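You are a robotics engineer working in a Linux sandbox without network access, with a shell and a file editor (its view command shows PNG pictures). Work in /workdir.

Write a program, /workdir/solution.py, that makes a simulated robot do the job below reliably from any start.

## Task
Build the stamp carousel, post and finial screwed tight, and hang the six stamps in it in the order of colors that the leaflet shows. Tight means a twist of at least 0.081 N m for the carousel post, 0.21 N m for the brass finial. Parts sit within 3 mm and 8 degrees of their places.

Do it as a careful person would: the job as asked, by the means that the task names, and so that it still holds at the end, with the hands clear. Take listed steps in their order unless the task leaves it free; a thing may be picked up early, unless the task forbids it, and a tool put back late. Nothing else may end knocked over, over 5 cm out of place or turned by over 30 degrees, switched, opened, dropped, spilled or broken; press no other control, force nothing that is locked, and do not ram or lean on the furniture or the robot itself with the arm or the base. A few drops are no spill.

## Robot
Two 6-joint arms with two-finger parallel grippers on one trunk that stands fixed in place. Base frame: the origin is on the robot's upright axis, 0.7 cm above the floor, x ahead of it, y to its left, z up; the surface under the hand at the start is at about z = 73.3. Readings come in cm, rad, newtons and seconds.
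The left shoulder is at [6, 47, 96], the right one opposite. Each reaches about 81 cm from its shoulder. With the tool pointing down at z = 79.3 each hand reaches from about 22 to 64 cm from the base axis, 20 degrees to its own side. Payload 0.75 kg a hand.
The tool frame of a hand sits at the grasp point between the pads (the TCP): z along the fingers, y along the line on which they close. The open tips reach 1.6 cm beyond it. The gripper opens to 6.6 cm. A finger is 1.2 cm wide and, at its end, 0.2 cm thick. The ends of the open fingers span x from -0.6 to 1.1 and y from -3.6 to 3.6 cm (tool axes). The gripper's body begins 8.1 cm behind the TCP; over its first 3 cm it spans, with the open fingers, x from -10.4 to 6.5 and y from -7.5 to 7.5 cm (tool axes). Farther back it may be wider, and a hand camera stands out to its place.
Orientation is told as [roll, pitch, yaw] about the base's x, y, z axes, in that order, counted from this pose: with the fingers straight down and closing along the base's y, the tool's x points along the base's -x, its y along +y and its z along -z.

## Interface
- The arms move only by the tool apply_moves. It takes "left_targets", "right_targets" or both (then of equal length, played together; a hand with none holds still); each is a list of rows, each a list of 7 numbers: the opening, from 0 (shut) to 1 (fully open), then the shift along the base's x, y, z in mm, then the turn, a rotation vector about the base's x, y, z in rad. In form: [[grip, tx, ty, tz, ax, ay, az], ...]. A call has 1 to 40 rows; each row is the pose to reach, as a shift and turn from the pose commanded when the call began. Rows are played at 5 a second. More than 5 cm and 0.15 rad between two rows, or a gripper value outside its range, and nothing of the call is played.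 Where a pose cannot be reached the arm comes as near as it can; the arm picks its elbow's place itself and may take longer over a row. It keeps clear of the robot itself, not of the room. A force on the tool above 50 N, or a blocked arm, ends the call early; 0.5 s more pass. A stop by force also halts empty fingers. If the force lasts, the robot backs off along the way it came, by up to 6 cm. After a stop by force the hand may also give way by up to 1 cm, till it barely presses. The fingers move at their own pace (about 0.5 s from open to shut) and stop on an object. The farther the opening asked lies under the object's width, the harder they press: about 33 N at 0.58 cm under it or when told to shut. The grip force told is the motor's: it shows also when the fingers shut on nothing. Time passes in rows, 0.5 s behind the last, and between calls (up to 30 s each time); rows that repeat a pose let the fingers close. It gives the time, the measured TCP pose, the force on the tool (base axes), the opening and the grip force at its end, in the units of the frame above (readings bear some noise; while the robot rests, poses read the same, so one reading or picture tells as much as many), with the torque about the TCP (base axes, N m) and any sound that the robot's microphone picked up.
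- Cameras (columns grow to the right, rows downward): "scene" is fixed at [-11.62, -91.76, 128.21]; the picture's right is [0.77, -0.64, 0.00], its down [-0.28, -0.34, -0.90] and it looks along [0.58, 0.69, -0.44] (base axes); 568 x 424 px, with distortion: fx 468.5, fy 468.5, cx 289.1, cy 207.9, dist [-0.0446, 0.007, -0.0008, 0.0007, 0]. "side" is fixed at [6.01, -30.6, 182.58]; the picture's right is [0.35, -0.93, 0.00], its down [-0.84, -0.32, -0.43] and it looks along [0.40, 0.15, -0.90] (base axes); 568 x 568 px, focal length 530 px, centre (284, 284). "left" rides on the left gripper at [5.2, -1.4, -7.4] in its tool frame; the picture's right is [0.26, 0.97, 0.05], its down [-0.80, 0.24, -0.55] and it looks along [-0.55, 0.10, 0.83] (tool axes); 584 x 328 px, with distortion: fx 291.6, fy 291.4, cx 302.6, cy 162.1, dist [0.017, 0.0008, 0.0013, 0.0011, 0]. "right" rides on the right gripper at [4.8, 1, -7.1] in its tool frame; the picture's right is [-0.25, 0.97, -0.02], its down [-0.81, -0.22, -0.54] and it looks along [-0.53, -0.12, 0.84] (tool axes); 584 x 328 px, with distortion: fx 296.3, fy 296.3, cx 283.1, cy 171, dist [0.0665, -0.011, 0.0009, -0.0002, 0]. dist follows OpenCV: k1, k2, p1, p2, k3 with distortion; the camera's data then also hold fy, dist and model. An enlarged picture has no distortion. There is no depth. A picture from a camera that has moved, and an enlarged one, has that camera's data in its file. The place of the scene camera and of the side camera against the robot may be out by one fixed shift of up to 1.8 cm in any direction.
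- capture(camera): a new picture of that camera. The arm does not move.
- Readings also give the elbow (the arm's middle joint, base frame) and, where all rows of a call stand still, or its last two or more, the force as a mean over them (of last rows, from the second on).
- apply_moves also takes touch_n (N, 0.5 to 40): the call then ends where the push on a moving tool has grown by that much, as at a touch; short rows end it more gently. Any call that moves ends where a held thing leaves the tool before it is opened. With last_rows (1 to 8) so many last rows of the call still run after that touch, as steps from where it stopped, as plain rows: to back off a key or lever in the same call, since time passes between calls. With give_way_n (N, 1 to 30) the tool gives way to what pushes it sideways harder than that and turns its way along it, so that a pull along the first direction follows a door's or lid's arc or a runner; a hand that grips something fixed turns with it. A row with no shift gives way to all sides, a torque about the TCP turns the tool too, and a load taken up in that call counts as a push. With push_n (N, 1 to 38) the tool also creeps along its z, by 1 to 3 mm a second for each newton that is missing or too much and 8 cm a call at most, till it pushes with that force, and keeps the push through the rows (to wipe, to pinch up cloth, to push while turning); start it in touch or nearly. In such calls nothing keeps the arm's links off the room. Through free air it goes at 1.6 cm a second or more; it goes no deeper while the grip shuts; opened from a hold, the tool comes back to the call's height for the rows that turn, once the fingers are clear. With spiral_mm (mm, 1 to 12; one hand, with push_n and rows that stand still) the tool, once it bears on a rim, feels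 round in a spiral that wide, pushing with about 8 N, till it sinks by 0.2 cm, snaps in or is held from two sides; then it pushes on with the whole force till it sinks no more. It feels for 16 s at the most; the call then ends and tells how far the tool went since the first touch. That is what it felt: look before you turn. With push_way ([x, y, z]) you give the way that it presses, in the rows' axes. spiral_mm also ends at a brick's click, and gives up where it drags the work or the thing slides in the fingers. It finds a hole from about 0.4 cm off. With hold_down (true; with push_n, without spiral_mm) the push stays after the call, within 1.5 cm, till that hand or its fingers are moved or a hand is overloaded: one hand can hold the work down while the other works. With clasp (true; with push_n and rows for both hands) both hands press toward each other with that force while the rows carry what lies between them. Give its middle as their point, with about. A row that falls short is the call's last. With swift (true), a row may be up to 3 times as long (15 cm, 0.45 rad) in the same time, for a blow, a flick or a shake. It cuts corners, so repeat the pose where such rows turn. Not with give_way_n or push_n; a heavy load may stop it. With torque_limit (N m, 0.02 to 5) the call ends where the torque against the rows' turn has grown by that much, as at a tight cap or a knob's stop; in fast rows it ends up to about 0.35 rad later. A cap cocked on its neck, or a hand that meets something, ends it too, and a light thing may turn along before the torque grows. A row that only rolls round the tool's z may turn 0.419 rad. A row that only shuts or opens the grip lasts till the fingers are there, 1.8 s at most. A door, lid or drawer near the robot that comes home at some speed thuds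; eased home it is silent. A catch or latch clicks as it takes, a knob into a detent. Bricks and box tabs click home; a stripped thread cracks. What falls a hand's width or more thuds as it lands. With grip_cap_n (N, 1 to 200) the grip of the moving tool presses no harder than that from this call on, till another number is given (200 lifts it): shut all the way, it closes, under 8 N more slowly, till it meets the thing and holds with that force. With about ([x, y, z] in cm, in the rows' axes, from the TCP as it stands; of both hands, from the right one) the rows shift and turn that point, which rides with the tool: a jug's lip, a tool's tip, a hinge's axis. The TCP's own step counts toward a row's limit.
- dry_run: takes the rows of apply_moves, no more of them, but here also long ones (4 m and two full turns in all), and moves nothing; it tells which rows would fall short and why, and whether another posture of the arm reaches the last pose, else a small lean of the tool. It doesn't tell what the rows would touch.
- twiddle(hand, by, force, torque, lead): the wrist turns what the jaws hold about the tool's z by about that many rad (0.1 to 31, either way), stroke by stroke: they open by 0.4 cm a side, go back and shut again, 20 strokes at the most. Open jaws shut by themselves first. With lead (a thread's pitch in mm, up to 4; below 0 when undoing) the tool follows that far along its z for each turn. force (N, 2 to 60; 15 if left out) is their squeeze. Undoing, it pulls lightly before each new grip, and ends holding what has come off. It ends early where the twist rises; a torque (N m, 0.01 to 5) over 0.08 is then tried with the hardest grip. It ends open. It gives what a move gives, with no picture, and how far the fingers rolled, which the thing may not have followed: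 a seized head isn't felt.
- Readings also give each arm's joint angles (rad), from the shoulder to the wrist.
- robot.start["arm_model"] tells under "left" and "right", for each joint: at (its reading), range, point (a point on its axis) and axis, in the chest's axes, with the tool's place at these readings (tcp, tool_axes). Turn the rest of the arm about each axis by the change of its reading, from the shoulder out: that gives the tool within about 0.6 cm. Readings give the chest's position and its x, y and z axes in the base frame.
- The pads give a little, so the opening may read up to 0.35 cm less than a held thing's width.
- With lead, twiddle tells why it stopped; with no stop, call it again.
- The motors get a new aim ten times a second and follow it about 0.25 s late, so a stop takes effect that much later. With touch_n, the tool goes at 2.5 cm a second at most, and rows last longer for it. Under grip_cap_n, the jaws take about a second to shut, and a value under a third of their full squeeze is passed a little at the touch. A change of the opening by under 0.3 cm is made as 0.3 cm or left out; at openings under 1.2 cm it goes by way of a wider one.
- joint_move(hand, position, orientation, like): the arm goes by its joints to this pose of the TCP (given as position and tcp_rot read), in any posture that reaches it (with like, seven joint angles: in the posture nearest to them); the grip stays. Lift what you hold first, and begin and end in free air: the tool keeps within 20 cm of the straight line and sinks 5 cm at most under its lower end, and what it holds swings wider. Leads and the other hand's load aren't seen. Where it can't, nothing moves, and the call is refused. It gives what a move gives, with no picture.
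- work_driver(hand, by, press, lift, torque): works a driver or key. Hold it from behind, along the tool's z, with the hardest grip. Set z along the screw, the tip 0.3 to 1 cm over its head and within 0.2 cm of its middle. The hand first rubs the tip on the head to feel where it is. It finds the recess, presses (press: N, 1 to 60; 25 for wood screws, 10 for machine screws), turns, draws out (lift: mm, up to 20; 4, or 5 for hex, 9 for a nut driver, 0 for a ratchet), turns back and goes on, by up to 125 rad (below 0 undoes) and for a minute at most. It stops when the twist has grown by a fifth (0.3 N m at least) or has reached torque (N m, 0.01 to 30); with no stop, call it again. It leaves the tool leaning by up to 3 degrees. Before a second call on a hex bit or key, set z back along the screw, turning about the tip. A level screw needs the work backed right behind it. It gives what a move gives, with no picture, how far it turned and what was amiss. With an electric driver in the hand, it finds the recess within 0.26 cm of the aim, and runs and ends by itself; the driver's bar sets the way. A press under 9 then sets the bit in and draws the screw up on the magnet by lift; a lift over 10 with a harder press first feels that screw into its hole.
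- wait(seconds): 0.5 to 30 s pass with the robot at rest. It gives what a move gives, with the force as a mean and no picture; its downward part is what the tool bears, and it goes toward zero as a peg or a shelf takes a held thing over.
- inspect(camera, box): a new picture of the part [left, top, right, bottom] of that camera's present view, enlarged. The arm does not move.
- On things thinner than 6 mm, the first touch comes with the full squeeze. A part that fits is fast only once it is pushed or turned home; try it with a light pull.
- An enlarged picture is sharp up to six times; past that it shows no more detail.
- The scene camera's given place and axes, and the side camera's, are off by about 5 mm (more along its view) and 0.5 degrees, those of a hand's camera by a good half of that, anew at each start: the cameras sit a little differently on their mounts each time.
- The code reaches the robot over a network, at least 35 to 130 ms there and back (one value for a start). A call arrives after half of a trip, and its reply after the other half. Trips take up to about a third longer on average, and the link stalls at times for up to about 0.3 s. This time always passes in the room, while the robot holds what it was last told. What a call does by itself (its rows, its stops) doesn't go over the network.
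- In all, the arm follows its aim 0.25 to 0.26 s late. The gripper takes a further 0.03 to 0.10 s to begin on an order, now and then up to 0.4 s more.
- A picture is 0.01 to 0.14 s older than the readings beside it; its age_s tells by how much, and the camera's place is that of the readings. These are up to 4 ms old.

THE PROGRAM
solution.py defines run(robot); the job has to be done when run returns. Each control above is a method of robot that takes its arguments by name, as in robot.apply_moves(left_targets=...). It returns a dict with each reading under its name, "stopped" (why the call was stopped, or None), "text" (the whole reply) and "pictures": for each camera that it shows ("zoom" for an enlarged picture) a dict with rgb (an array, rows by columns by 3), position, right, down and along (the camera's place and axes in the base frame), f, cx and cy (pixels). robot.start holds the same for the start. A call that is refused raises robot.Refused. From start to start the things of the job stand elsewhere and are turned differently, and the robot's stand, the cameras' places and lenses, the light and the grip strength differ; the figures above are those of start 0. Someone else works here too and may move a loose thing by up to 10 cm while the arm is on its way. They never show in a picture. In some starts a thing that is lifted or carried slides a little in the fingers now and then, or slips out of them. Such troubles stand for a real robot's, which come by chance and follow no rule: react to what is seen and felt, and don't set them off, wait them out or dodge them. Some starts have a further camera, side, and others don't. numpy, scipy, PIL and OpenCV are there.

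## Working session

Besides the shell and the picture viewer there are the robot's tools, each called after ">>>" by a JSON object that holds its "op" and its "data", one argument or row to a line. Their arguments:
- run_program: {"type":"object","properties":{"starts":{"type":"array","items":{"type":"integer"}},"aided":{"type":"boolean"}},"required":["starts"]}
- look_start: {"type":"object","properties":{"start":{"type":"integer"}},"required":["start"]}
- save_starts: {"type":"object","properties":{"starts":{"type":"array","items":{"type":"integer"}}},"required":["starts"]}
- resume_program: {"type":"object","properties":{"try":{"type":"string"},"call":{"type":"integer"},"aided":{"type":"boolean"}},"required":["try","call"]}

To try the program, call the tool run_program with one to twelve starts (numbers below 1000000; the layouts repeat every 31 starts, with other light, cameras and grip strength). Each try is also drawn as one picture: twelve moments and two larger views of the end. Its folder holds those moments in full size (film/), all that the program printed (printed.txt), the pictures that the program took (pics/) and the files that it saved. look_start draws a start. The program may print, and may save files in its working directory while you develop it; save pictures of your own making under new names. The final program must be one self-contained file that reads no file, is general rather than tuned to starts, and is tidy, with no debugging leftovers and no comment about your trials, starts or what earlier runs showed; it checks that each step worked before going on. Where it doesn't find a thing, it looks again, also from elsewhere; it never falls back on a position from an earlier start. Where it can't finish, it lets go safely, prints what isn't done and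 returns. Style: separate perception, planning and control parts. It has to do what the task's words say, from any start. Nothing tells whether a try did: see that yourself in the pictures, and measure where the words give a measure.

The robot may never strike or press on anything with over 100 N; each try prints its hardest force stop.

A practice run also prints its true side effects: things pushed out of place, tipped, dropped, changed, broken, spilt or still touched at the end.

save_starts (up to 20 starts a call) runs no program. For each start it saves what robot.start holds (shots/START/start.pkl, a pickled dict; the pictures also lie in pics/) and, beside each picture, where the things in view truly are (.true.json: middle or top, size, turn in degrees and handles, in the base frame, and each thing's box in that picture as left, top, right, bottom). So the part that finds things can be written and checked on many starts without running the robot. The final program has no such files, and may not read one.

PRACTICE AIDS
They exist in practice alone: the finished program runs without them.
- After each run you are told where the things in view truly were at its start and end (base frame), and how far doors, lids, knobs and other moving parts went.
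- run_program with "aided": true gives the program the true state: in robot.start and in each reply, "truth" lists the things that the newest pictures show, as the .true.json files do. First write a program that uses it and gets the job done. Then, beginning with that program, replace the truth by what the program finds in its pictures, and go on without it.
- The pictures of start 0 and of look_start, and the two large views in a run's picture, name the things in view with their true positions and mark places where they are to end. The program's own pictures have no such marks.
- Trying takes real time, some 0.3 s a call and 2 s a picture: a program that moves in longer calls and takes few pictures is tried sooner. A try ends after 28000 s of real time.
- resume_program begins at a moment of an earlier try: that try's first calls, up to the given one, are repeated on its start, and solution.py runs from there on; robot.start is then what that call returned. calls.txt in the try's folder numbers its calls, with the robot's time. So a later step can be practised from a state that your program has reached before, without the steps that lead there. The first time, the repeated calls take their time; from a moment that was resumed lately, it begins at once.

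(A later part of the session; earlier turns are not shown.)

```bash
cd /workdir/dev; cat src/25_fit.py; sed -n 1,110p src/20_views.py
```

```text
# ======================================================================================
# Perception: fitting a shape to the edges in pictures
# ======================================================================================

def in_sight(view, points, others):
    """Which points the picture shows, clear of its border, the fingers and other things."""
    pixels = view.project(points)
    clear = ((pixels > 4) & (pixels < view.size - 5)).all(axis=1)
    to_tool = inverse(view.tool)
    hand = hand_solid(round(view.opening, 1))
    clear[clear] = ~hand.hides(place(to_tool, view.eye), place(to_tool, points[clear]), 0.12)
    for other in [*others, *view.carried]:
        if np.any(norm(np.cross(unit(points - view.eye), other.middle - view.eye)) < other.reach + 0.5):
            clear[clear] = ~other.hides(view.eye, points[clear], 0.08)
    return clear


def edge_points(view, thing, count):
    """Points spread over the edges that a thing shows, the edges' way in the picture, and which are on its outline."""
    starts, ends, outline = thing.shape.edges_seen(thing.own(view.eye))
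    starts, ends = thing.points(starts), thing.points(ends)
    spans = view.project(ends) - view.project(starts)
    way = np.r_[0, np.cumsum(norm(unit(ends - view.eye) - unit(starts - view.eye)))]
    stations = np.interp((np.arange(count) + 0.5) / count * way[-1], way, np.arange(len(way)))
    edge = stations.astype(int)
    points = starts[edge] + (stations - edge)[:, None] * (ends - starts)[edge]
    bare = ~thing.hides(view.eye, points, -0.04)
    return points[bare], unit(spans[edge[bare]]), outline[edge[bare]]


def share_in_sight(view, thing, others):
    """How much of a thing's outline a picture shows."""
    starts, ends, outline = thing.shape.edges_seen(thing.own(view.eye))
    clear = in_sight(view, thing.points((starts + ends)[outline] / 2), others)
    return np.average(clear, weights=norm(ends - starts)[outline])


class EdgeProbes:
    """Short lines across a thing's expected edges in one picture, and the edges that they meet."""

    HALF = 22

    def __init__(self, view, thing, others, count):
        points, along, outline = edge_points(view, thing, count)
        keep = in_sight(view, points, others)
        self.share = keep.sum() / max(len(keep), 1)
        if self.share < 0.25:
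            points, along, outline = edge_points(view, thing, 3 * count)
            keep = in_sight(view, points, others)
        self.view, self.points, self.along, self.outline = view, points[keep], along[keep], outline[keep]
        self.across = self.along[:, ::-1] * [1, -1]
        self.pixels = view.project(self.points)
        self.density = view.focal[0] / norm(thing.middle - view.eye)
        slopes = np.column_stack([np.sum((view.project(self.points + 0.01 * axis) - self.pixels) * self.across, axis=1)
                                  for axis in np.eye(3)]) / 0.01
        lever = self.points - thing.pose[:3, 3]
        self.jacobian = np.column_stack([slopes, np.cross(lever, slopes), np.sum(lever * slopes, axis=1)])
        self.step = self.strength = self.fine = None

    def feel(self, reach):
        """Looks for edges up to `reach` pixels to either side."""
        self.step = max(reach / self.HALF, 0.7)
        offsets = np.arange(-self.HALF - 2, self.HALF + 3) * self.step
        lines = self.pixels[:, None] + offsets[:, None] * self.across[:, None]
        image = self.view.softened(self.step)
        sideways = max(self.step, 1.5) * self.along[:, None]
        before, middle, after = (sample(image, lines + k * sideways) for k in (-1, 0, 1))
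        mean = (before + middle + after) / 3
        rise = norm(mean[:, 2:] - mean[:, :-2])
        slant = norm(after - before)[:, 2:-2] * self.step / max(self.step, 1.5)
        low, top, high = rise[:, :-2], rise[:, 1:-1], rise[:, 2:]
        contrast = np.maximum(top - 1.5 * slant, 0) * (top > low) * (top >= high)
        self.strength = (contrast ** 2 / (contrast ** 2 + 7.0 ** 2)
                         * (0.6 + 0.4 * top / np.maximum(top.max(axis=1, keepdims=True), 1e-6))).astype(np.float32)
        self.fine = (np.arange(-self.HALF, self.HALF + 1) + peak_offset(low, top, high)) * self.step


class Fit:
    """A thing's pose (and size) fitted to pictures.

    `spread` tells how far the guess may be out: three shifts and three turns in `axes`, and the size.
    `quality` is the share of the outline in sight that lies on edges, `seen` how many whole outlines are in sight.
    `gone` tells that the newest picture should show the thing there and does not.
    """

    VIEW_ERROR = 0.05
    SHARES = (1.0, 0.4, 0.12, 0.04)     # of the spread, over which one round after the other searches

    def __init__(self, guess, views, spread, others=(), axes=np.eye(3), count=160):
        self.thing, self.views, self.others, self.count = guess.at(guess.pose), views, others, count
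        self.basis = np.eye(7)
        self.basis[:3, :3] = self.basis[3:6, 3:6] = axes[:3, :3]
        self.basis *= spread
        self.moved = np.zeros(7)
        self.quality, self.seen, self.gone = 0.0, 0.0, False

    @property
    def evidence(self):
        return self.quality * self.seen / (self.seen + 0.4)

    @property
    def convincing(self):
        return self.quality > 0.25 and self.seen > 0.02 and not self.gone

    def solve(self, shares=SHARES):
        dice = np.random.default_rng(0)
        for share in shares:
            probes = [EdgeProbes(view, self.thing, self.others, self.count) for view in self.views
                      if any(view.shows(point, -self.thing.reach / 2) for point in self.thing.skin[::25])]
            probes = [own for own in probes if len(own.points) >= 8]
            if not probes:
                self.quality = self.seen = 0.0
                break
            self._improve(probes, share, dice)
        return self

    def _improve(self, probes, share, dice):
        blocks = []
        for k, own in enumerate(probes):
            block = np.zeros((len(own.points), 7 + 2 * len(probes)))
            block[:, :7] = own.jacobian @ self.basis
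            block[:, 7 + 2 * k:9 + 2 * k] = own.across * own.density * self.VIEW_ERROR * (len(probes) > 1)
            own.feel(2.2 * share * np.percentile(norm(block[:, :7]), 80) + 0.1 * own.density)
            blocks.append(block)
        jacobian = np.vstack(blocks)
        strength, fine = np.vstack([own.strength for own in probes]), np.vstack([own.fine for own in probes])
        steps = np.concatenate([np.full(len(own.points), own.step) for own in probes])
        blur = np.concatenate([np.full(len(own.points), max(0.7 * own.step, 0.015 * own.density)) for own in probes])
        outline = np.concatenate([own.outline for own in probes])
        weights = np.where(outline, 0.25, 0.12)
        prior = np.r_[self.moved, np.zeros(2 * len(probes))]
        change = np.zeros(len(prior))
        change[:7] = self._search(jacobian[:, :7] / steps[:, None], strength * weights[:, None], share, dice)
        for width in (3.0, 2.4, 1.9, 1.5, 1.2, 1.0):
            off = fine - (jacobian @ change)[:, None]
            pull = strength * np.exp(-0.5 * (off / (width * blur[:, None])) ** 2)
            trust = weights / (pull.sum(axis=1) + 0.15) / (width * blur) ** 2
            change += np.linalg.solve((jacobian.T * trust * pull.sum(axis=1)) @ jacobian + np.eye(len(prior)),
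                                      jacobian.T @ (trust * np.sum(pull * off, axis=1)) - prior - change)
        hits = np.max(strength * (abs(off) < 2 * blur[:, None]), axis=1)
        self.quality = np.sum(hits * outline) / max(outline.sum(), 1)
        self.seen, newest = sum(own.share for own in probes), probes[-1]
        self.gone = newest.share > 0.15 and hits[-len(newest.outline):] @ newest.outline < 0.2 * newest.outline.sum()
        self.moved += change[:7]
        step = self.basis @ change[:7]
        self.thing.pose = shifted(turned(self.thing.pose, step[3:6]), step[:3])
        self.thing.scale *= 1 + step[6]

    def _search(self, jacobian, strength, share, dice):
        """The change that lays most probes on edges, by ever narrower random search."""
        best, rows = np.zeros((1, 7)), np.arange(len(strength)) * strength.shape[1]
        for size, width in ((1.0, 2.5), (0.4, 1.6), (0.15, 1.1)):
            gain = np.minimum(cv2.GaussianBlur(strength, (13, 1), width) * 2.5 * width, strength.max(axis=1)[:, None])
            gain[:, [0, -1]] = 0
            tries = np.vstack([best, best[dice.integers(len(best), size=300)] + dice.normal(0, size * share, (300, 7))])
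            columns = np.clip(tries @ jacobian.T + EdgeProbes.HALF + 0.5, 0, 2 * EdgeProbes.HALF).astype(int)
            scores = 2 * gain.ravel()[rows + columns].sum(axis=1) - 0.5 * np.sum((tries + self.moved) ** 2, axis=1)
            best = tries[np.argsort(-scores)[:6]]
        return best[0]


def freedom(level=0.0, height=0.0, tilt=0.0, yaw=0.0, size=0.0):
    """The spread of a fit."""
    return np.array([level, level, height, tilt, tilt, yaw, size])


def straightened(thing):
    return thing.at(turned(thing.pose, turn_onto(thing.pose[:3, 2], UP), thing.middle))


def look_alikes(thing):
    """Other poses in which the thing has much the same outline, and how much more they are free to turn."""
    if thing.kind == "disc":
        return [(turned(thing.pose, yaw * thing.pose[:3, 2]), freedom(yaw=0.05)) for yaw in (-0.4, -0.2, 0.2, 0.4)]
    if thing.kind == "finial":
        turns = [thing.pose[:3, :3] @ heading(k * np.pi / 4) * 0.5 for k in range(8)]
        return [(turned(thing.pose, turn, thing.middle), freedom(tilt=0.15)) for turn in turns]
    return []


def refit(guess, views, spread, others, axes=np.eye(3), mishaps=()):
    """A fit near the guess; or, if clearly better, one of a look-alike, a wider search or a pose after a mishap."""
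    def fit_from(pose, spread, shares=Fit.SHARES):
        return Fit(guess.at(pose), views, spread, others, axes).solve(shares)

    def winner(rivals, margin):
        rival = max([fit, *rivals], key=lambda own: own.evidence)
        return rival if rival.quality > max(fit.quality + margin, 0.4) and rival.seen > 0.15 else fit

    fit = fit_from(guess.pose, spread)
    if fit.quality < 0.6:
        fit = winner([fit_from(guess.pose, 3 * spread, (*Fit.SHARES, 0.015))]
                     + [fit_from(pose, spread) for pose in mishaps], 0.12)
    if fit.quality < 0.8 and spread[3:6].any():
        fit = winner([fit_from(pose, spread + more) for pose, more in look_alikes(fit.thing)],
                     0.12 if len(views) > 1 else 0.17)
    return fit


# ======================================================================================
# Perception: pictures and self-calibration
# ======================================================================================

class ArmErrors:
    """What separates an arm's readings from the truth: the joints' zeros and the camera's seat."""

    SPREAD = np.r_[np.radians([0.4, 0.4, 0.4, 2.0, 1.5, 4.0]), 0.2, 0.2, 0.5, np.radians([0.25, 0.25, 0.25])]

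    def __init__(self, kinematics):
        self.kinematics = kinematics
        self.values = np.zeros(12)

    @property
    def joints(self):
        return self.values[:6]

    @property
    def seat(self):
        return make_pose(self.values[6:9], rotation(self.values[9:]))


class View:
    """A picture of a hand's camera, freed of distortion, with the pose that it was taken from."""

    TONES = (20 * np.sqrt(np.arange(256) + 12.0)).astype(np.float32)

    def __init__(self, picture, errors, motors, mount, opening):
        self.focal = np.array([picture["f"], picture.get("fy", picture["f"])])
        self.centre = np.array([picture["cx"], picture["cy"]]) - 0.5
        self.size = np.array(picture["rgb"].shape[1::-1])
        matrix = np.array([[self.focal[0], 0, self.centre[0]], [0, self.focal[1], self.centre[1]], [0, 0, 1]])
        source = cv2.initUndistortRectifyMap(matrix, np.array(picture.get("dist", np.zeros(5)), float), None,
                                             matrix, tuple(self.size), cv2.CV_32FC2)[0]
        self.rgb = cv2.remap(np.asarray(picture["rgb"], np.uint8), source, None, cv2.INTER_CUBIC,
                             borderMode=cv2.BORDER_REPLICATE)
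        self.errors, self.motors, self.mount, self.opening = errors, motors, mount, opening
        self.carried = []
        self.given = inverse(errors.kinematics.forward(motors)) @ stated_pose(picture)
        self.update()

    def update(self):
        """Works the camera's and the tool's true poses out from the arm's errors as now known."""
        camera = self.errors.kinematics.forward(self.motors + self.errors.joints) @ self.given
        self.tool = camera @ inverse(self.mount)
        self.pose = camera @ self.errors.seat
        self.eye = self.pose[:3, 3]

    def imagined(self, tool, opening):
        """The same camera, with what the hand carries, at another pose of the tool and opening of the fingers."""
        view, motion = copy.copy(self), tool @ inverse(self.tool)
        view.tool, view.pose, view.eye, view.opening = tool, motion @ self.pose, place(motion, self.eye), opening
        view.carried = [thing.at(motion @ thing.pose) for thing in self.carried]
        return view

    def project(self, points):
        local = (points - self.eye) @ self.pose[:3, :3]
        return local[..., :2] / np.maximum(local[..., 2:], 0.2) * self.focal + self.centre

    def rays(self, pixels):
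        flat = (pixels - self.centre) / self.focal
        return unit(flat @ self.pose[:3, :2].T + self.pose[:3, 2])

    def on_plane(self, pixels, point, normal=UP):
        rays = self.rays(pixels)
        return self.eye + rays * ((point - self.eye) @ normal / (rays @ normal))[..., None]

    def shows(self, point, margin=0.0):
        """Whether a point is inside the picture's frame, by a margin in cm."""
        depth, pixel = (point - self.eye) @ self.pose[:3, 2], self.project(point)
        return depth > 2 and min(*pixel, *(self.size - pixel)) > margin * self.focal[0] / depth

    def softened(self, pixels):
        """The picture with its dark tones spread out, blurred to suit steps of so many pixels."""
        return cv2.GaussianBlur(cv2.LUT(self.rgb, self.TONES), (0, 0), max(0.7, 0.5 * pixels))


def stated_pose(picture):
    axes = np.column_stack([picture["right"], picture["down"], picture["along"]])
    return make_pose(picture["position"], Rotation.from_matrix(axes).as_matrix())


def sample(image, pixels, how=cv2.INTER_LINEAR):
    """Image values at an array of pixel positions; zero outside."""
    grid = np.asarray(pixels, np.float32)
    values = cv2.remap(image, grid.reshape(grid.shape[0], -1, 2), None, how)
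    return values.reshape(grid.shape[:-1] + image.shape[2:])


def peak_offset(before, peak, after):
    """Where a parabola through three neighbouring values has its top."""
    return np.clip(0.5 * (before - after) / np.minimum(before - 2 * peak + after, -1e-9), -0.5, 0.5)


class Sheet:
    """A plane with a pixel grid on it, seen from the front: x to the right, y upward, z toward the viewer."""

    def __init__(self, point, normal, size, pixels_per_cm):
        right = unit(np.cross(UP, normal))
        self.pose = make_pose(point, np.column_stack([right, np.cross(unit(normal), right), unit(normal)]))
        self.density = pixels_per_cm
        self.size = (np.array(size) * pixels_per_cm).astype(int)

    def points(self, pixels):
        flat = (np.asarray(pixels) - self.size / 2) / self.density * [1, -1]
        return flat @ self.pose[:3, :2].T + self.pose[:3, 3]

    def grid(self):
        return self.points(np.dstack(np.meshgrid(np.arange(self.size[0]), np.arange(self.size[1]))))
```

```bash
cd /workdir/dev; cat ld.py trev.py mkrev.py t147.py t147r.py; echo ------; cat h_log.py h2.py h3.py; ls ../runs | tail -40
```

```text
import sys,types,pickle,glob,os,numpy as np
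def load(src=None):
    code=''.join(open(f).read() for f in sorted(glob.glob('/workdir/dev/%s/*.py'%(src or 'src'))))
    m=types.ModuleType('solution');exec(compile(code,'sol','exec'),m.__dict__)
    m.Thing.__setstate__=lambda s,x:s.__init__(*x)
    class U(pickle.Unpickler):
        def find_class(self,mod,name):
            if hasattr(m,name) and not mod.startswith(('numpy','scipy','builtins','itertools','collections')): return getattr(m,name)
            return super().find_class(mod,name)
    m.undump=lambda f:U(open('/workdir/runs/'+f,'rb')).load()
    np.set_printoptions(precision=2,suppress=True,linewidth=200)
    return m
from ld import *
m=load();globals().update(m.__dict__)
for run,n,vd,st,oth,yaw in pickle.load(open('reviews.pkl','rb')):
    v=View.__new__(View);v.__dict__.update(vd);st=Thing(*st);oth=[Thing(*o) for o in oth]
    e=in_sight(v,st.points(box(np.linspace(-1.8,1.8,10),np.array([1.0,1.4])*np.sign(st.own(v.eye)[1]),[BLOCK_TOP])),oth).mean()
    ev=[]
    for a in np.radians(np.arange(0,180,30)):
        f=Fit(st.at(turned(st.pose,a*UP)),[v],freedom(0.1,0.05,yaw=0.15),oth,count=70).solve();ev.append(f.quality)
    print(run[-3:],n,st.name[:3],'edge %.2f'%e,'true',yaw,'bt %.1f'%np.degrees(block_turn(v,st,oth)),np.array(ev))
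from ld import *
import re,json
m=load();globals().update(m.__dict__)
R=[]
for run in ('063_start147','063_start153','063_start184','063_start178'):
    V={v.number:v for v in undump(run+'/views.pkl')}
    last=sorted(glob.glob('../runs/%s/ck_*.pkl'%run),key=lambda f:int(f[:-4].split('_')[-1]))[-1]
    job,T=undump(last[8:]);txt=open('../runs/%s/log.txt'%run).read();hung=set()
    for n,yaw in re.findall(r'\[(\d+)\]\s+SITS .* yaw (-?\d+)',txt):
        v=V[int(n)];name=v.fits[-1].name;hung.add(name)
        disc=[f for f in v.fits if f.name=='disc'][0];sc=job.scene;sc.put(disc)
        oth=[(t.name,t.scale,t.pose.copy()) for t in sc.others(name,'leaflet') if t.kind!='stamp' or t.name in hung]
        v.fits=[];R.append((run,int(n),v.__dict__|{'errors':None},(name,disc.scale,sc.seat(job.seats[name])),oth,int(yaw)))
    del V
job,T=undump('063_start147/ck_1062.pkl');sc=job.scene
def view(n,run='062_start147'):
    f=glob.glob('/workdir/runs/%s/pics/%03d_*.json'%(run,n))[0];side=f.split('_')[-1][:-5];arm=job.hands[side].arm
    p=json.load(open(f));p['rgb']=cv2.imread(f[:-4]+'png')[...,::-1]
    return View(p,arm.errors,arm.kinematics.solve(stated_pose(p)@inverse(arm.mount)),arm.mount,6.6)
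d=sc.things['disc'];sc.put(d.at(turned(shifted(d.pose,[2.3,.5,0]),np.radians(17)*UP)));sc.measure_carousel([view(738)],0.6)
for n,yaw in zip((775,800,826,926,948,976,1144,1169,1197,1294),(0,-12,-24,-34,-45,-56,-65,-75,-88,80)):
    v=view(n);sc.measure_carousel([v],0.4)
    R.append(('062_147',n,v.__dict__|{'errors':None},('green',d.scale,sc.seat(1)),[(t.name,t.scale,t.pose.copy()) for t in sc.others('green','leaflet')],yaw))
pickle.dump(R,open('/workdir/dev/reviews.pkl','wb'));print(len(R))
from ld import *
import json,time
m=load();globals().update(m.__dict__)
start,calls=undump('063_start147/calls.pkl')
for n,name,k,r in calls:
    if 195<=n<=203: print(n,name,r.get('right_position'),r.get('right_gripper_width'),r.get('right_ft_force'),[(t['name'][9:],t['centre'],t['yaw'],t['tilt']) for t in r.get('truth',[]) if t['name'] in('carousel foot','carousel post')])
job,T=undump('063_start147/ck_1145.pkl');sc=job.scene
for a in job.arms: a.tried.clear()
seat=sc.seat(job.seats['red']);poses=[seat,turned(seat,np.pi*UP)]
hop=Transfer(sc,job.arms,sc.things['red']).first_hop(poses,Hanging.way_out(seat));print(hop.cost,hop.side,hop.goal[:3,3])
for d in (0,0.1,0.3,0.6):
    t=sc.put(sc.things['red'].at(shifted(hop.goal,[d*.7,d*.7,0])))
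    h=Transfer(sc,job.arms,t).first_hop(poses,Hanging.way_out(seat));k=job.hands[h.side].arm.kinematics
    print(d,h.cost,h.side,h.final,k.slack(k.solve(t.pose@h.grasp)),k.solve(t.pose@h.grasp))
from ld import *
import json,time
m=load();globals().update(m.__dict__)
job,T=undump('063_start147/ck_1062.pkl');sc=job.scene
def view(n,run='062_start147'):
    f=glob.glob('/workdir/runs/%s/pics/%03d_*.json'%(run,n))[0];side=f.split('_')[-1][:-5];arm=job.hands[side].arm
    p=json.load(open(f));p['rgb']=cv2.imread(f[:-4]+'png')[...,::-1]
    return View(p,arm.errors,arm.kinematics.solve(stated_pose(p)@inverse(arm.mount)),arm.mount,6.6)
d=sc.things['disc'];print(d.pose[:3,3],np.degrees(azimuth(d.pose[:3,0])),job.seats)
sc.put(d.at(turned(shifted(d.pose,[44.4-42.1,-10.0+10.5,0]),np.radians(17)*UP)))
sc.measure_carousel([view(738)],0.6);d=sc.things['disc'];print(d.pose[:3,3],np.degrees(azimuth(d.pose[:3,0])))
num=job.seats['green'];L=[]
for n in (775,800,826,926,948,976,1144,1169,1197,1294):
    v=view(n);sc.measure_carousel([v],0.4)
    st=sc.things['green'].at(sc.seat(num));oth=sc.others('green')
    pr=EdgeProbes(v,st,oth,60);mo=norm(pr.jacobian[:,5])*np.sqrt(pr.share/max(len(pr.points),1))
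    xs,ys=np.arange(-1.9,1.9,0.03),np.arange(-0.8,0.8,0.03)+1.2*np.sign(st.own(v.eye)[1])
    im,mask=laid_flat(v,st.points(box(xs,ys,[BLOCK_TOP])).reshape(len(xs),-1,3),oth)
    print(n,'worth %.2f'%(mo*min(share_in_sight(v,sc.things['disc'],sc.others('disc')),.45)-1.5-0.5*lean(v.tool,-UP)),'eye',st.own(v.eye),'mask %.2f edge %.2f'%(mask.mean(),mask[:,22:30].mean()),'turn',np.degrees(block_turn(v,st,oth)))
    L.append(cv2.resize(np.vstack([im,im*mask[...,None]]).astype(np.uint8)[...,::-1],None,fx=2,fy=2))
cv2.imwrite('../view/bt.png',np.hstack(L))
------

# ---- development harness
import pickle,time,sys,os,traceback
cv2.setNumThreads(1)
np.set_printoptions(precision=2,suppress=True,linewidth=200)
def wrap(angle, period=2*np.pi): return (angle+period/2)%period-period/2
_LOG=None;TRUTH={};VIEWS=[];CALLS=[];NCALL=[0]
def log(*a):
    global _LOG
    if _LOG is None: _LOG=open('log.txt','w')
    print('[%d]'%NCALL[0],*a,file=_LOG,flush=True)
_call=Link.call
_std=('_position','_tcp_rot','_ft_force','_mean force','_moment','_gripper_width','_finger_force','_joint angles','_elbow')
def _logged(self,name,**k):
    NCALL[0]+=1
    r=_call(self,name,**k)
    CALLS.append((NCALL[0],name,k,{a:b for a,b in r.items() if a not in('pictures','text')}))
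    TRUTH.update({t['name']:t for t in r.get('truth',[])})
    x={a:b for a,b in r.items() if b is not None and not a.endswith(_std) and a not in('text','clock','truth','pictures','taken','chest position','chest axes','stops so far') and 'allow a turn' not in a and 'stopped in' not in a and name!='inspect'}
    if x: log('   reply',name,{a:b for a,b in k.items() if 'targets' not in a},x)
    return r
Link.call=_logged
_view0=Arm._view
def _v(self,p):
    v=_view0(self,p);v.number=NCALL[0];v.side=self.side;VIEWS.append(v);return v
Arm._view=_v
def state(a): return '%s p%s lean%s F%s M%s w%.2f g%.0f'%(a.side,a.pose[:3,3],np.degrees(a.pose[:2,2]),a.read('ft_force'),a.read('moment'),a.opening,a.read('finger_force'))
NAMES={'carousel foot':'foot','carousel post':'post','stamp holder disc':'disc','brass finial':'finial',**{c+' office stamp':c for c in COLOURS}}
LONG={v:k for k,v in NAMES.items()}
def tr(n): t=TRUTH.get(LONG[n]);return t and 'TRUE %s %s yaw %s tilt %s z %s'%(n,t['centre'],t['yaw'],t['tilt'],t['foot_top_z'])
def show(t): return '%s p%s lean%s yaw%.0f s%.3f'%(t.name,t.pose[:3,3],np.degrees(t.pose[:2,2]),np.degrees(azimuth(t.pose[:3,0])),t.scale)
def _mod(): sys.modules.setdefault(__name__,type(sys)(__name__)).__dict__.update(globals())
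def dump(o,f): _mod();pickle.dump(o,open(f,'wb'))
def undump(f): _mod();return pickle.load(open(f,'rb'))
Link.__getstate__=lambda s:{'robot':None}
Thing.__getstate__=lambda s:(s.name,s.scale,s.pose)
Thing.__setstate__=lambda s,x:s.__init__(*x)

def truthgap(t):
    x=TRUTH.get(LONG.get(t.name))
    return x and 'vsT %s Tyaw %d tilt %d'%(((t.middle-x['centre'])*10).round().astype(int),x['yaw'],x['tilt'])
def brief(*ns): return ' '.join('%s%s/%d/%d'%(n[:3],TRUTH[LONG[n]]['centre'],TRUTH[LONG[n]]['yaw'],TRUTH[LONG[n]]['tilt']) for n in ns if LONG[n] in TRUTH)
def hook(cls,name,after=None,before=None):
    f=getattr(cls,name)
    def g(*a,**k):
        b=before and before(*a,**k);r=f(*a,**k)
        if after: after(r,b,*a,**k)
        return r
    g.__name__=name;setattr(cls,name,g)
def _fit(r,b,f,*a):
    if f.count>100:
        log('   fit q%.2f s%.1f'%(f.quality,f.seen),show(f.thing),'d',((f.thing.middle-b)*10).round(1),truthgap(f.thing));f.views[-1].__dict__.setdefault('fits',[]).append(f.thing.at(f.thing.pose.copy()))
hook(Fit,'solve',_fit,lambda f,*a:f.thing.middle)
hook(Calibration,'solve',lambda r,b,c:log('cal',c.point,*[np.r_[np.degrees(e.values[:6]),e.values[6:9]*10].round(1) for e in c.errors]))
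hook(Survey,'run',lambda r,b,s,*a,**k:log('SURVEY missing',r,'table %.1f s %s'%(s.scene.table,s.scene.scale),*['\n      %s %s'%(show(t),truthgap(t)) for t in s.scene.things.values()]))
hook(Search,'accept',lambda r,b,s,fits,*a:log('   accept',len(r),fits and fits[0].thing.kind,np.array(sorted([f.evidence for f in fits])[::-1][:9])))
hook(Transfer,'first_hop',lambda h,b,*a:log('HOP',h.name,h.side,'tilt %d cost %.1f'%(180-np.degrees(lean(h.grasp)),h.cost),h.goal[:3,3],h.final))
hook(Hand,'go',lambda r,b,h,q:log('   go',h.arm.side,q,((h.arm.pose-h.arm.kinematics.forward(q))[:3,3]*10).round(1)))
hook(Hand,'move',lambda r,b,h,P,*a,**k:log('   move err',((h.arm.pose-P)[:3,3]*10).round(1),state(h.arm)))
hook(Hand,'look',lambda r,b,h,*a:h.load and log('   in hand',h.load.level(GRIPS[h.load.kind].height),np.degrees(h.load.pose[:3,2]).round(1),'w',h.arm.opening))
hook(Hand,'shut_on',lambda r,b,h,t,*a:log('   shut %.2f'%(h.arm.opening-GRIPS[t.kind].width*t.scale),state(h.arm)))
hook(Arm,'settle',lambda r,b,a,P,*x,**k:log('   settle',r,NCALL[0]-b,((a.pose-P)[:3,3]*10).round(1)),lambda *a,**k:NCALL[0])
hook(Arm,'bear',lambda r,b,a,F:log('   bear',F,'moved',((a.pose[:3,3]-b)*10).round(1),state(a)),lambda a,F:a.pose[:3,3])
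TW=[]
hook(Arm,'twist',lambda r,b,a,n=1:(not TW or TW[-1][0]!=NCALL[0]) and TW.append((NCALL[0],'%d%s'%(r*100,'*'*(n>1)))))
def _tw(r,b,s,*a,**k): log('   turn',r,'moved',((s.arm.pose[:3,3]-b)*10).round(1),' '.join(x[1] for x in TW),s.arm.read('ft_force'),brief('foot',s.name));TW.clear()
for _n in('_turn','_tighten'): hook(Screwing,_n,_tw,lambda s,*a,**k:s.arm.pose[:3,3])
hook(Screwing,'_look_at_both',lambda r,b,s,*a:log('   MOUTH',((s.hand.held.level(0)-s.scene.stud_top(s.name))*10).round(1),brief('foot',s.name)))
def _sits(r,b,s,name,number,*x):
    t=s.things[name];p=t.at(s.seat_for(t,number));S=s.seat(number);log('   SITS',r,((t.level(4.3)-p.level(4.3))@S[:3,:3]*10).round(1),np.degrees(rotation_vector(t.pose@inverse(p.pose))).round(1),trueseat(name,s.scale))
def trueseat(n,sc):
    if LONG[n] not in TRUTH: return ''
    d,t=TRUTH[LONG['disc']],TRUTH[LONG[n]];v=np.array(t['centre'])-d['centre'];a=np.degrees(azimuth(v));da=wrap(a-d['yaw'],60)
    return 'TRUE tan %.1f rad %.1f dz %.1f yaw %.0f tilt %d'%(-np.radians(da)*52,(norm(v[:2])-5.2*sc)*10,v[2],wrap(t['yaw']-(a-da)-90,180),t['tilt'])
hook(Scene,'sits_well',_sits)
def _ti(self,*a): Exception.__init__(self,*a);log('TROUBLE',*a)
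Trouble.__init__=_ti
def _ck(job,step,*a):
    job.arms[0].link.call('wait',seconds=.5);log('STEP',job.steps[0][0],'cpu %d'%time.process_time());dump((job,TRUTH),'ck_%d.pkl'%NCALL[0])
hook(Job,'insist',None,_ck)
def _att(action,*a):
    try: action(*a)
    except Trouble as t: print('Trouble',t);return False
    except Exception: log('Error',traceback.format_exc());print('ERR');return False
    return True
Job.attempt=staticmethod(_att)
def verdict(job):
    if not TRUTH or not job.scene: return ''
    job.arms[0].link.call('capture',camera='scene');sc=job.scene.scale;d=TRUTH[LONG['disc']];E=[];A=[]
    listing=[NAMES[t['name']] for t in CALLS[-1][3].get('truth',[]) if 'office' in t['name']]
    for n in listing:
        t=TRUTH[LONG[n]];v=np.array(t['centre'])-d['centre'];a=np.degrees(azimuth(v));da=wrap(a-d['yaw'],60);A.append(a)
        E.append([np.hypot(np.radians(da)*52,(norm(v[:2])-5.2*sc)*10),abs(wrap(t['yaw']-(a-da)-90,180)),t['tilt']])
    s='worst mm/yaw/tilt %s order %s'%(np.max(E,axis=0).round(1),(np.diff(A)%360/60).round().astype(int));log('VERDICT',s);return s
def run(robot):
    try:
        f=open('/workdir/dev/resume.txt').read().strip()
        if f:
            job,T=undump('/workdir/runs/'+f);TRUTH.update(T);l=job.arms[0].link;l.robot=robot;l.readings=robot.start;NCALL[0]=int(f[:-4].split('_')[-1])
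        else: job=Job(robot)
        r=job.run();log('END',r);print('left:',r,verdict(job))
    except Exception: log(traceback.format_exc());print('ERR')
    dump(VIEWS,'views.pkl');dump(({a:b for a,b in robot.start.items() if a!='pictures'},CALLS),'calls.pkl')

def _lf(self, tools, worth):
    seen=[]
    def w(view):
        r=worth(view);seen.append(r);return r
    try: return _lf0(self, tools, w)
    finally: log('   LOOKFROM',self.arm.side,len(seen),np.sort(seen)[::-1][:3])
_lf0=Hand.look_from;Hand.look_from=_lf
_bt0=block_turn
def block_turn(*a):
    r=_bt0(*a);log('   block_turn %.1f'%np.degrees(r));return r
_bs0=building_site
def building_site(*a):
    r=_bs0(*a);log('SITE',r);return r
055_start94
055_start95
056_start90
056_start91
056_start92
056_start93
056_start94
056_start95
057_start112
057_start113
057_start114
057_start115
057_start117
057_start118
057_start119
057_start120
057_start121
057_start122
058_start122
059_start122
060_start122
061_start122
062_start122
062_start123
062_start124
062_start125
062_start126
062_start127
062_start128
062_start129
062_start130
062_start147
062_start153
062_start184
063_start147
063_start153
063_start178
063_start184
064_start153
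065_start153
```

```bash
cd /workdir/dev; cat t153.py; echo -----; cat t153b.py; echo -----; cat t153c.py; echo; cat ../runs/062_start153/printed.txt; grep -n "STEP\|TROUBLE\|SITE\|HOP\|reply" ../runs/063_start153/log.txt | cut -c1-260 | head -80
```

```text
from ld import *
m=load();globals().update(m.__dict__)
start,calls=undump('063_start153/calls.pkl')
job,T=undump('063_start153/ck_881.pkl');arm=job.arms[0]
for n,name,k,r in calls:
    if n in (886,887,967,971,972,973,974):
        arm.link.readings=r
        for lab,P in (('read',arm.pose_as_read),('true',arm.pose)):
            own=np.vstack([hand_solid(round(arm.opening,1)).corners,HAND_CAMERA.corners]);c=place(P,own);i=np.argsort(c[:,0])[[0,3]]
            print(n,lab,P[:3,3],'minx',c[i[0]],own[i[0]],c[i[1]],own[i[1]])
        print('    F',r['left_ft_force'],r['left_moment'],[ (t['centre'],t['yaw'],t['tilt']) for t in r.get('truth',[]) if 'black' in t['name']])
-----
from ld import *
m=load();globals().update(m.__dict__)
start,calls=undump('063_start153/calls.pkl')
for n,name,k,r in calls:
    if n in (971,972): print(n,np.array(k['left_targets']),r['left_joint angles'],r['left_elbow'])
V=undump('063_start153/views.pkl')
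vs=[v for v in V if 960<v.number<1062 and v.side=='left' and v.tool[2,3]<92]
for v in vs: print(v.number,v.eye)
print([a for a in dir(vs[0]) if not a.startswith('__')])
pickle.dump([(v.number,v.eye) for v in vs],open('/tmp/x.pkl','wb'))
ims=[]
for v in vs[:2]+vs[-3:-2]:
    im=np.ascontiguousarray((255*(np.clip(v.rgb,0,255)/255.)**0.55).astype(np.uint8)[...,::-1]) if hasattr(v,'rgb') else None
    ims.append(im)
-----
from ld import *
m=load();globals().update(m.__dict__)
V=undump('063_start153/views.pkl')
# for each view: colour as a function of the ray's angle in the xz plane; edges -> lines in xz; accumulate
xs,zs=np.arange(8,24,0.025),np.arange(72,94,0.025)
X,Z=np.meshgrid(xs,zs);acc=np.zeros(X.shape);cnt=np.zeros(X.shape)
px=np.stack(np.meshgrid(np.arange(4,580),np.arange(4,324)),-1).reshape(-1,2)
use=[v for v in V if v.number in (885,965,969,1056,1060)]+[v for v in V if v.shows(np.array([18,v.eye[1],84]),1)][::6]
for v in use:
    r=v.rays(px);a=np.arctan2(r[:,2],-r[:,0]);b=((a+np.pi)/0.003).astype(int)
    g=np.sqrt(v.rgb[px[:,1],px[:,0]].mean(1)+5)
    n=np.bincount(b,minlength=2100);prof=np.bincount(b,g,2100)/np.maximum(n,1)
    e=np.abs(np.gradient(prof))*(np.minimum(np.roll(n,1),np.roll(n,-1))>120)
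    B=((np.arctan2(Z-v.eye[2],-(X-v.eye[0]))+np.pi)/0.003).astype(int)
    acc+=np.minimum(e,0.6)[B]
print(len(use))
im=cv2.cvtColor((255*acc/acc.max()).astype(np.uint8)[::-1],cv2.COLOR_GRAY2BGR)
for x in range(8,24,2): cv2.putText(im,'|%d'%x,(int((x-8)*40)-2,875),0,.45,(0,255,255))
for z in range(72,94,2): cv2.putText(im,'-%d'%z,(0,int((94-z)*40)+4),0,.45,(0,255,255))
cv2.imwrite('../view/beam.png',im)

OutOfReach: there is no way to take the white stamp to its place.
OutOfReach: there is no way to take the white stamp to its place.
OutOfReach: there is no way to take the white stamp to its place.
OutOfReach: there is no way to take the white stamp to its place.
OutOfReach: there is no way to take the white stamp to its place.
OutOfReach: there is no way to take the white stamp to its place.
OutOfReach: there is no way to take the white stamp to its place.
Trouble: the left arm stopped: left hand out of reach, approached as far as the arm can.
Trouble: the left arm stopped: left hand out of reach, approached as far as the arm can.
Trouble: the left arm stopped: left hand out of reach, approached as far as the arm can.
Trouble: the left arm stopped: left hand out of reach, approached as far as the arm can.
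Trouble: the left arm stopped: left hand out of reach, approached as far as the arm can.
Trouble: the left arm stopped: left hand out of reach, approached as far as the arm can.
Trouble: the left arm stopped: left hand out of reach, approached as far as the arm can.
Trouble: the left arm stopped: left hand out of reach, approached as far as the arm can.
Trouble: the left arm stopped: left hand out of reach, approached as far as the arm can.
Trouble: the left arm stopped: left hand out of reach, approached as far as the arm can.
Not done: hang the white stamp; get the hands clear; hang the black stamp; hang the red stamp; hang the blue stamp; try post and finial for tightness; look the stamps over.
1:[1] STEP read the leaflet cpu 0
3:[69] STEP get the foot into reach cpu 8
49:[139] SITE [25.6  -7.8  73.87]
73:[170] STEP screw the post tight cpu 24
74:[170] HOP post right tilt 0 cost 0.4 [25.18 -8.05 76.79] True
151:[324] STEP put the disc on cpu 25
152:[324] HOP disc right tilt 0 cost 0.4 [25.22 -8.52 85.67] True
176:[357] STEP screw the finial tight cpu 26
177:[357] HOP finial right tilt 0 cost 0.8 [25.32 -8.44 87.88] True
204:[372]    reply apply_moves {} {'stopped': 'stopped in row 10 (right hand): the held thing left the tool; the commanded pose is now the measured one'}
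205:[372] TROUBLE the right arm stopped: stopped in row 10 (right hand): the held thing left the tool; the commanded pose is now the measured one
248:[444] HOP finial right tilt 0 cost 0.6 [25.18 -8.55 87.89] True
373:[703] STEP hang the green stamp cpu 90
374:[703] HOP green right tilt 11 cost 1.1 [ 28.95 -11.42  82.21] True
416:[745] STEP hang the yellow stamp cpu 92
417:[745] HOP yellow left tilt 0 cost 4.5 [32.8   3.   73.98] False
445:[774] HOP yellow right tilt 0 cost 1.1 [ 24.76 -13.55  82.21] True
490:[813] STEP hang the white stamp cpu 95
491:[813] HOP white left tilt 22 cost 7.0 [40.   -4.2  73.98] False
515:[840] HOP white right tilt 11 cost 3.0 [ 20.79 -10.84  82.18] True
556:[881] STEP hang the black stamp cpu 99
557:[881] HOP black left tilt 45 cost 7.3 [ 40.   -12.6   73.98] False
563:[887]    reply apply_moves {} {'left hand out of reach, approached as far as the arm can': "row 5 (row 5: the arm would meet the robot's body; short by 0.3 cm and 0.0 rad)"}
564:[887] TROUBLE the left arm stopped: left hand out of reach, approached as far as the arm can
607:[961] HOP black left tilt 45 cost 7.4 [ 40.   -12.6   73.98] False
615:[972]    reply apply_moves {} {'stopped': 'stopped in row 8 (left hand): the force on the tool passed its limit at 50 N (the readings are from after the stop); the commanded pose is now the measured one'}
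616:[972] TROUBLE the left arm stopped: stopped in row 8 (left hand): the force on the tool passed its limit at 50 N (the readings are from after the stop); the commanded pose is now the measured one
664:[1052] HOP black left tilt 22 cost 6.8 [40.   -4.2  73.94] False
685:[1076] HOP black right tilt 11 cost 2.2 [21.23 -5.95 82.16] True
722:[1121] STEP hang the red stamp cpu 148
723:[1121] HOP red left tilt 11 cost 0.9 [25.49 -3.8  82.16] True
773:[1158] STEP hang the blue stamp cpu 150
774:[1158] HOP blue left tilt 22 cost 1.8 [29.49 -6.66 82.22] True
828:[1198] STEP try post and finial for tightness cpu 152
842:[1227] STEP look the stamps over cpu 154
```

```bash
cd /workdir/dev; for r in 063_start147 063_start178 063_start184; do echo == $r; grep -n "STEP\|TROUBLE\|SITE\|HOP\|reply" ../runs/$r/log.txt | cut -c1-200; done
```

```text
== 063_start147
1:[1] STEP read the leaflet cpu 0
3:[70] STEP get the foot into reach cpu 7
49:[140] SITE [ 46.   -10.2   73.66]
71:[166] STEP screw the post tight cpu 26
72:[166] HOP post right tilt 0 cost 0.6 [ 45.72 -10.59  76.79] True
102:[198]    reply apply_moves {} {'stopped': 'stopped in row 13 (right hand): the held thing left the tool; the commanded pose is now the measured one'}
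103:[198] TROUBLE the right arm stopped: stopped in row 13 (right hand): the held thing left the tool; the commanded pose is now the measured one
254:[640] STEP put the disc on cpu 135
255:[640] HOP disc right tilt 22 cost 1.1 [ 43.84 -10.65  86.52] True
290:[672] STEP screw the finial tight cpu 136
291:[672] HOP finial right tilt 45 cost 7.1 [ 53.2  -31.8   74.21] False
351:[697] HOP finial right tilt 0 cost 0.8 [ 44.04 -10.55  88.85] True
500:[1021] STEP hang the green stamp cpu 140
501:[1021] HOP green left tilt 56 cost 7.0 [ 47.61 -10.05  82.73] True
543:[1062] STEP hang the yellow stamp cpu 142
544:[1062] HOP yellow left tilt 11 cost 10.0 [49.6  11.4  73.61] False
573:[1087] HOP yellow left tilt 11 cost 9.8 [49.6  11.4  73.61] False
594:[1110] HOP yellow right tilt 56 cost 6.6 [ 45.83 -14.87  82.76] True
643:[1145] STEP hang the red stamp cpu 169
644:[1145] HOP red left tilt 11 cost 9.5 [49.6   4.2  73.61] False
666:[1169] HOP red left tilt 22 cost 9.5 [49.6   4.2  73.61] False
688:[1192] HOP red left tilt 22 cost 9.5 [49.6   4.2  73.61] False
709:[1216] HOP red left tilt 11 cost 10.3 [49.6   4.2  73.61] False
730:[1238] HOP red left tilt 11 cost 10.3 [49.6   4.2  73.61] False
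751:[1262] HOP red left tilt 22 cost 10.6 [49.6   4.2  73.61] False
772:[1285] TROUBLE no good grip on the red stamp was found
813:[1357] HOP red left tilt 22 cost 11.0 [48.4  11.4  73.49] False
834:[1382] HOP red right tilt 44 cost 6.3 [ 40.5  -15.64  82.56] True
878:[1427] STEP hang the black stamp cpu 195
879:[1427] HOP black left tilt 33 cost 1.8 [ 37.26 -11.67  82.7 ] True
928:[1461] STEP hang the white stamp cpu 197
929:[1461] HOP white left tilt 22 cost 1.3 [39.17 -6.75 82.68] True
969:[1498] STEP hang the blue stamp cpu 199
970:[1498] HOP blue left tilt 33 cost 3.1 [44.37 -5.94 82.73] True
1018:[1536] STEP try post and finial for tightness cpu 200
1033:[1564] STEP look the stamps over cpu 202
1074:[1581] TROUBLE the left arm has no good place to look from
== 063_start178
1:[1] STEP read the leaflet cpu 0
3:[70] STEP get the foot into reach cpu 8
49:[140] SITE [ 46.   -10.2   73.65]
73:[167] STEP screw the post tight cpu 26
74:[167] HOP post right tilt 0 cost 0.6 [ 45.95 -10.71  76.7 ] True
153:[323] STEP put the disc on cpu 27
154:[323] HOP disc right tilt 22 cost 1.1 [ 46.41 -10.63  86.49] True
187:[350] STEP screw the finial tight cpu 28
188:[350] HOP finial right tilt 33 cost 6.7 [ 53.2  -29.4   74.25] False
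233:[376] HOP finial right tilt 0 cost 1.2 [ 46.45 -10.5   88.85] True
374:[626] STEP hang the green stamp cpu 32
375:[626] HOP green left tilt 22 cost 11.2 [50.8   4.2  73.65] False
401:[652] HOP green left tilt 22 cost 11.0 [50.8   4.2  73.65] False
423:[678] HOP green left tilt 22 cost 11.4 [50.8   4.2  73.65] False
444:[704] HOP green left tilt 33 cost 12.1 [50.8   4.2  73.65] False
465:[730] HOP green left tilt 11 cost 12.2 [50.8   4.2  73.65] False
486:[755] HOP green left tilt 11 cost 12.3 [50.8   4.2  73.65] False
507:[779] TROUBLE no good grip on the green stamp was found
548:[852] TROUBLE there is no way to take the green stamp to its place
580:[883] HOP green left tilt 45 cost 7.2 [ 40.97 -13.56  82.7 ] True
629:[920] STEP hang the yellow stamp cpu 96
630:[920] HOP yellow left tilt 33 cost 2.0 [41.39 -8.44 82.65] True
672:[955] STEP hang the red stamp cpu 98
673:[955] HOP red left tilt 33 cost 2.2 [46.14 -6.11 82.66] True
724:[994] STEP hang the black stamp cpu 99
725:[994] HOP black left tilt 45 cost 4.6 [50.56 -8.93 82.64] True
775:[1028] STEP hang the white stamp cpu 103
776:[1028] HOP white left tilt 22 cost 10.5 [50.8   4.2  73.62] False
798:[1053] HOP white left tilt 22 cost 10.7 [50.8   4.2  73.62] False
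822:[1078] HOP white right tilt 56 cost 7.1 [ 50.2  -14.36  82.74] True
921:[1148] STEP hang the blue stamp cpu 117
922:[1148] HOP blue left tilt 22 cost 9.5 [50.8   4.2  73.62] False
944:[1175] HOP blue right tilt 56 cost 5.5 [ 45.3  -17.28  82.72] True
1006:[1212] STEP try post and finial for tightness cpu 124
1020:[1236] STEP look the stamps over cpu 125
1034:[1245] TROUBLE the left arm has no good place to look from
== 063_start184
1:[1] STEP read the leaflet cpu 0
3:[71] STEP get the foot into reach cpu 7
49:[141] SITE [28.   -7.8  73.93]
72:[170] STEP screw the post tight cpu 23
73:[170] HOP post right tilt 0 cost 0.4 [28.18 -7.76 76.82] True
164:[407] STEP put the disc on cpu 25
165:[407] HOP disc right tilt 0 cost 0.5 [28.13 -7.86 85.62] True
201:[438] STEP screw the finial tight cpu 26
202:[438] HOP finial right tilt 0 cost 0.8 [28.21 -7.69 87.93] True
386:[834] STEP hang the green stamp cpu 29
387:[834] HOP green right tilt 11 cost 1.5 [33.   -7.44 82.21] True
439:[868] STEP hang the yellow stamp cpu 31
440:[868] HOP yellow right tilt 45 cost 3.3 [ 31.94 -11.96  82.27] True
491:[906] STEP hang the white stamp cpu 34
492:[906] HOP white left tilt 33 cost 3.5 [ 27.22 -13.37  82.3 ] True
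541:[944] STEP hang the black stamp cpu 36
542:[944] HOP black left tilt 45 cost 6.5 [43.6  -6.6  73.93] False
568:[970] HOP black right tilt 0 cost 1.1 [23.79 -9.92 82.2 ] True
615:[1009] STEP hang the red stamp cpu 39
616:[1009] HOP red left tilt 11 cost 1.2 [24.98 -5.26 82.18] True
665:[1050] STEP hang the blue stamp cpu 41
666:[1050] HOP blue left tilt 11 cost 1.4 [29.56 -4.1  82.24] True
701:[1091] STEP try post and finial for tightness cpu 43
727:[1161] STEP look the stamps over cpu 45
```

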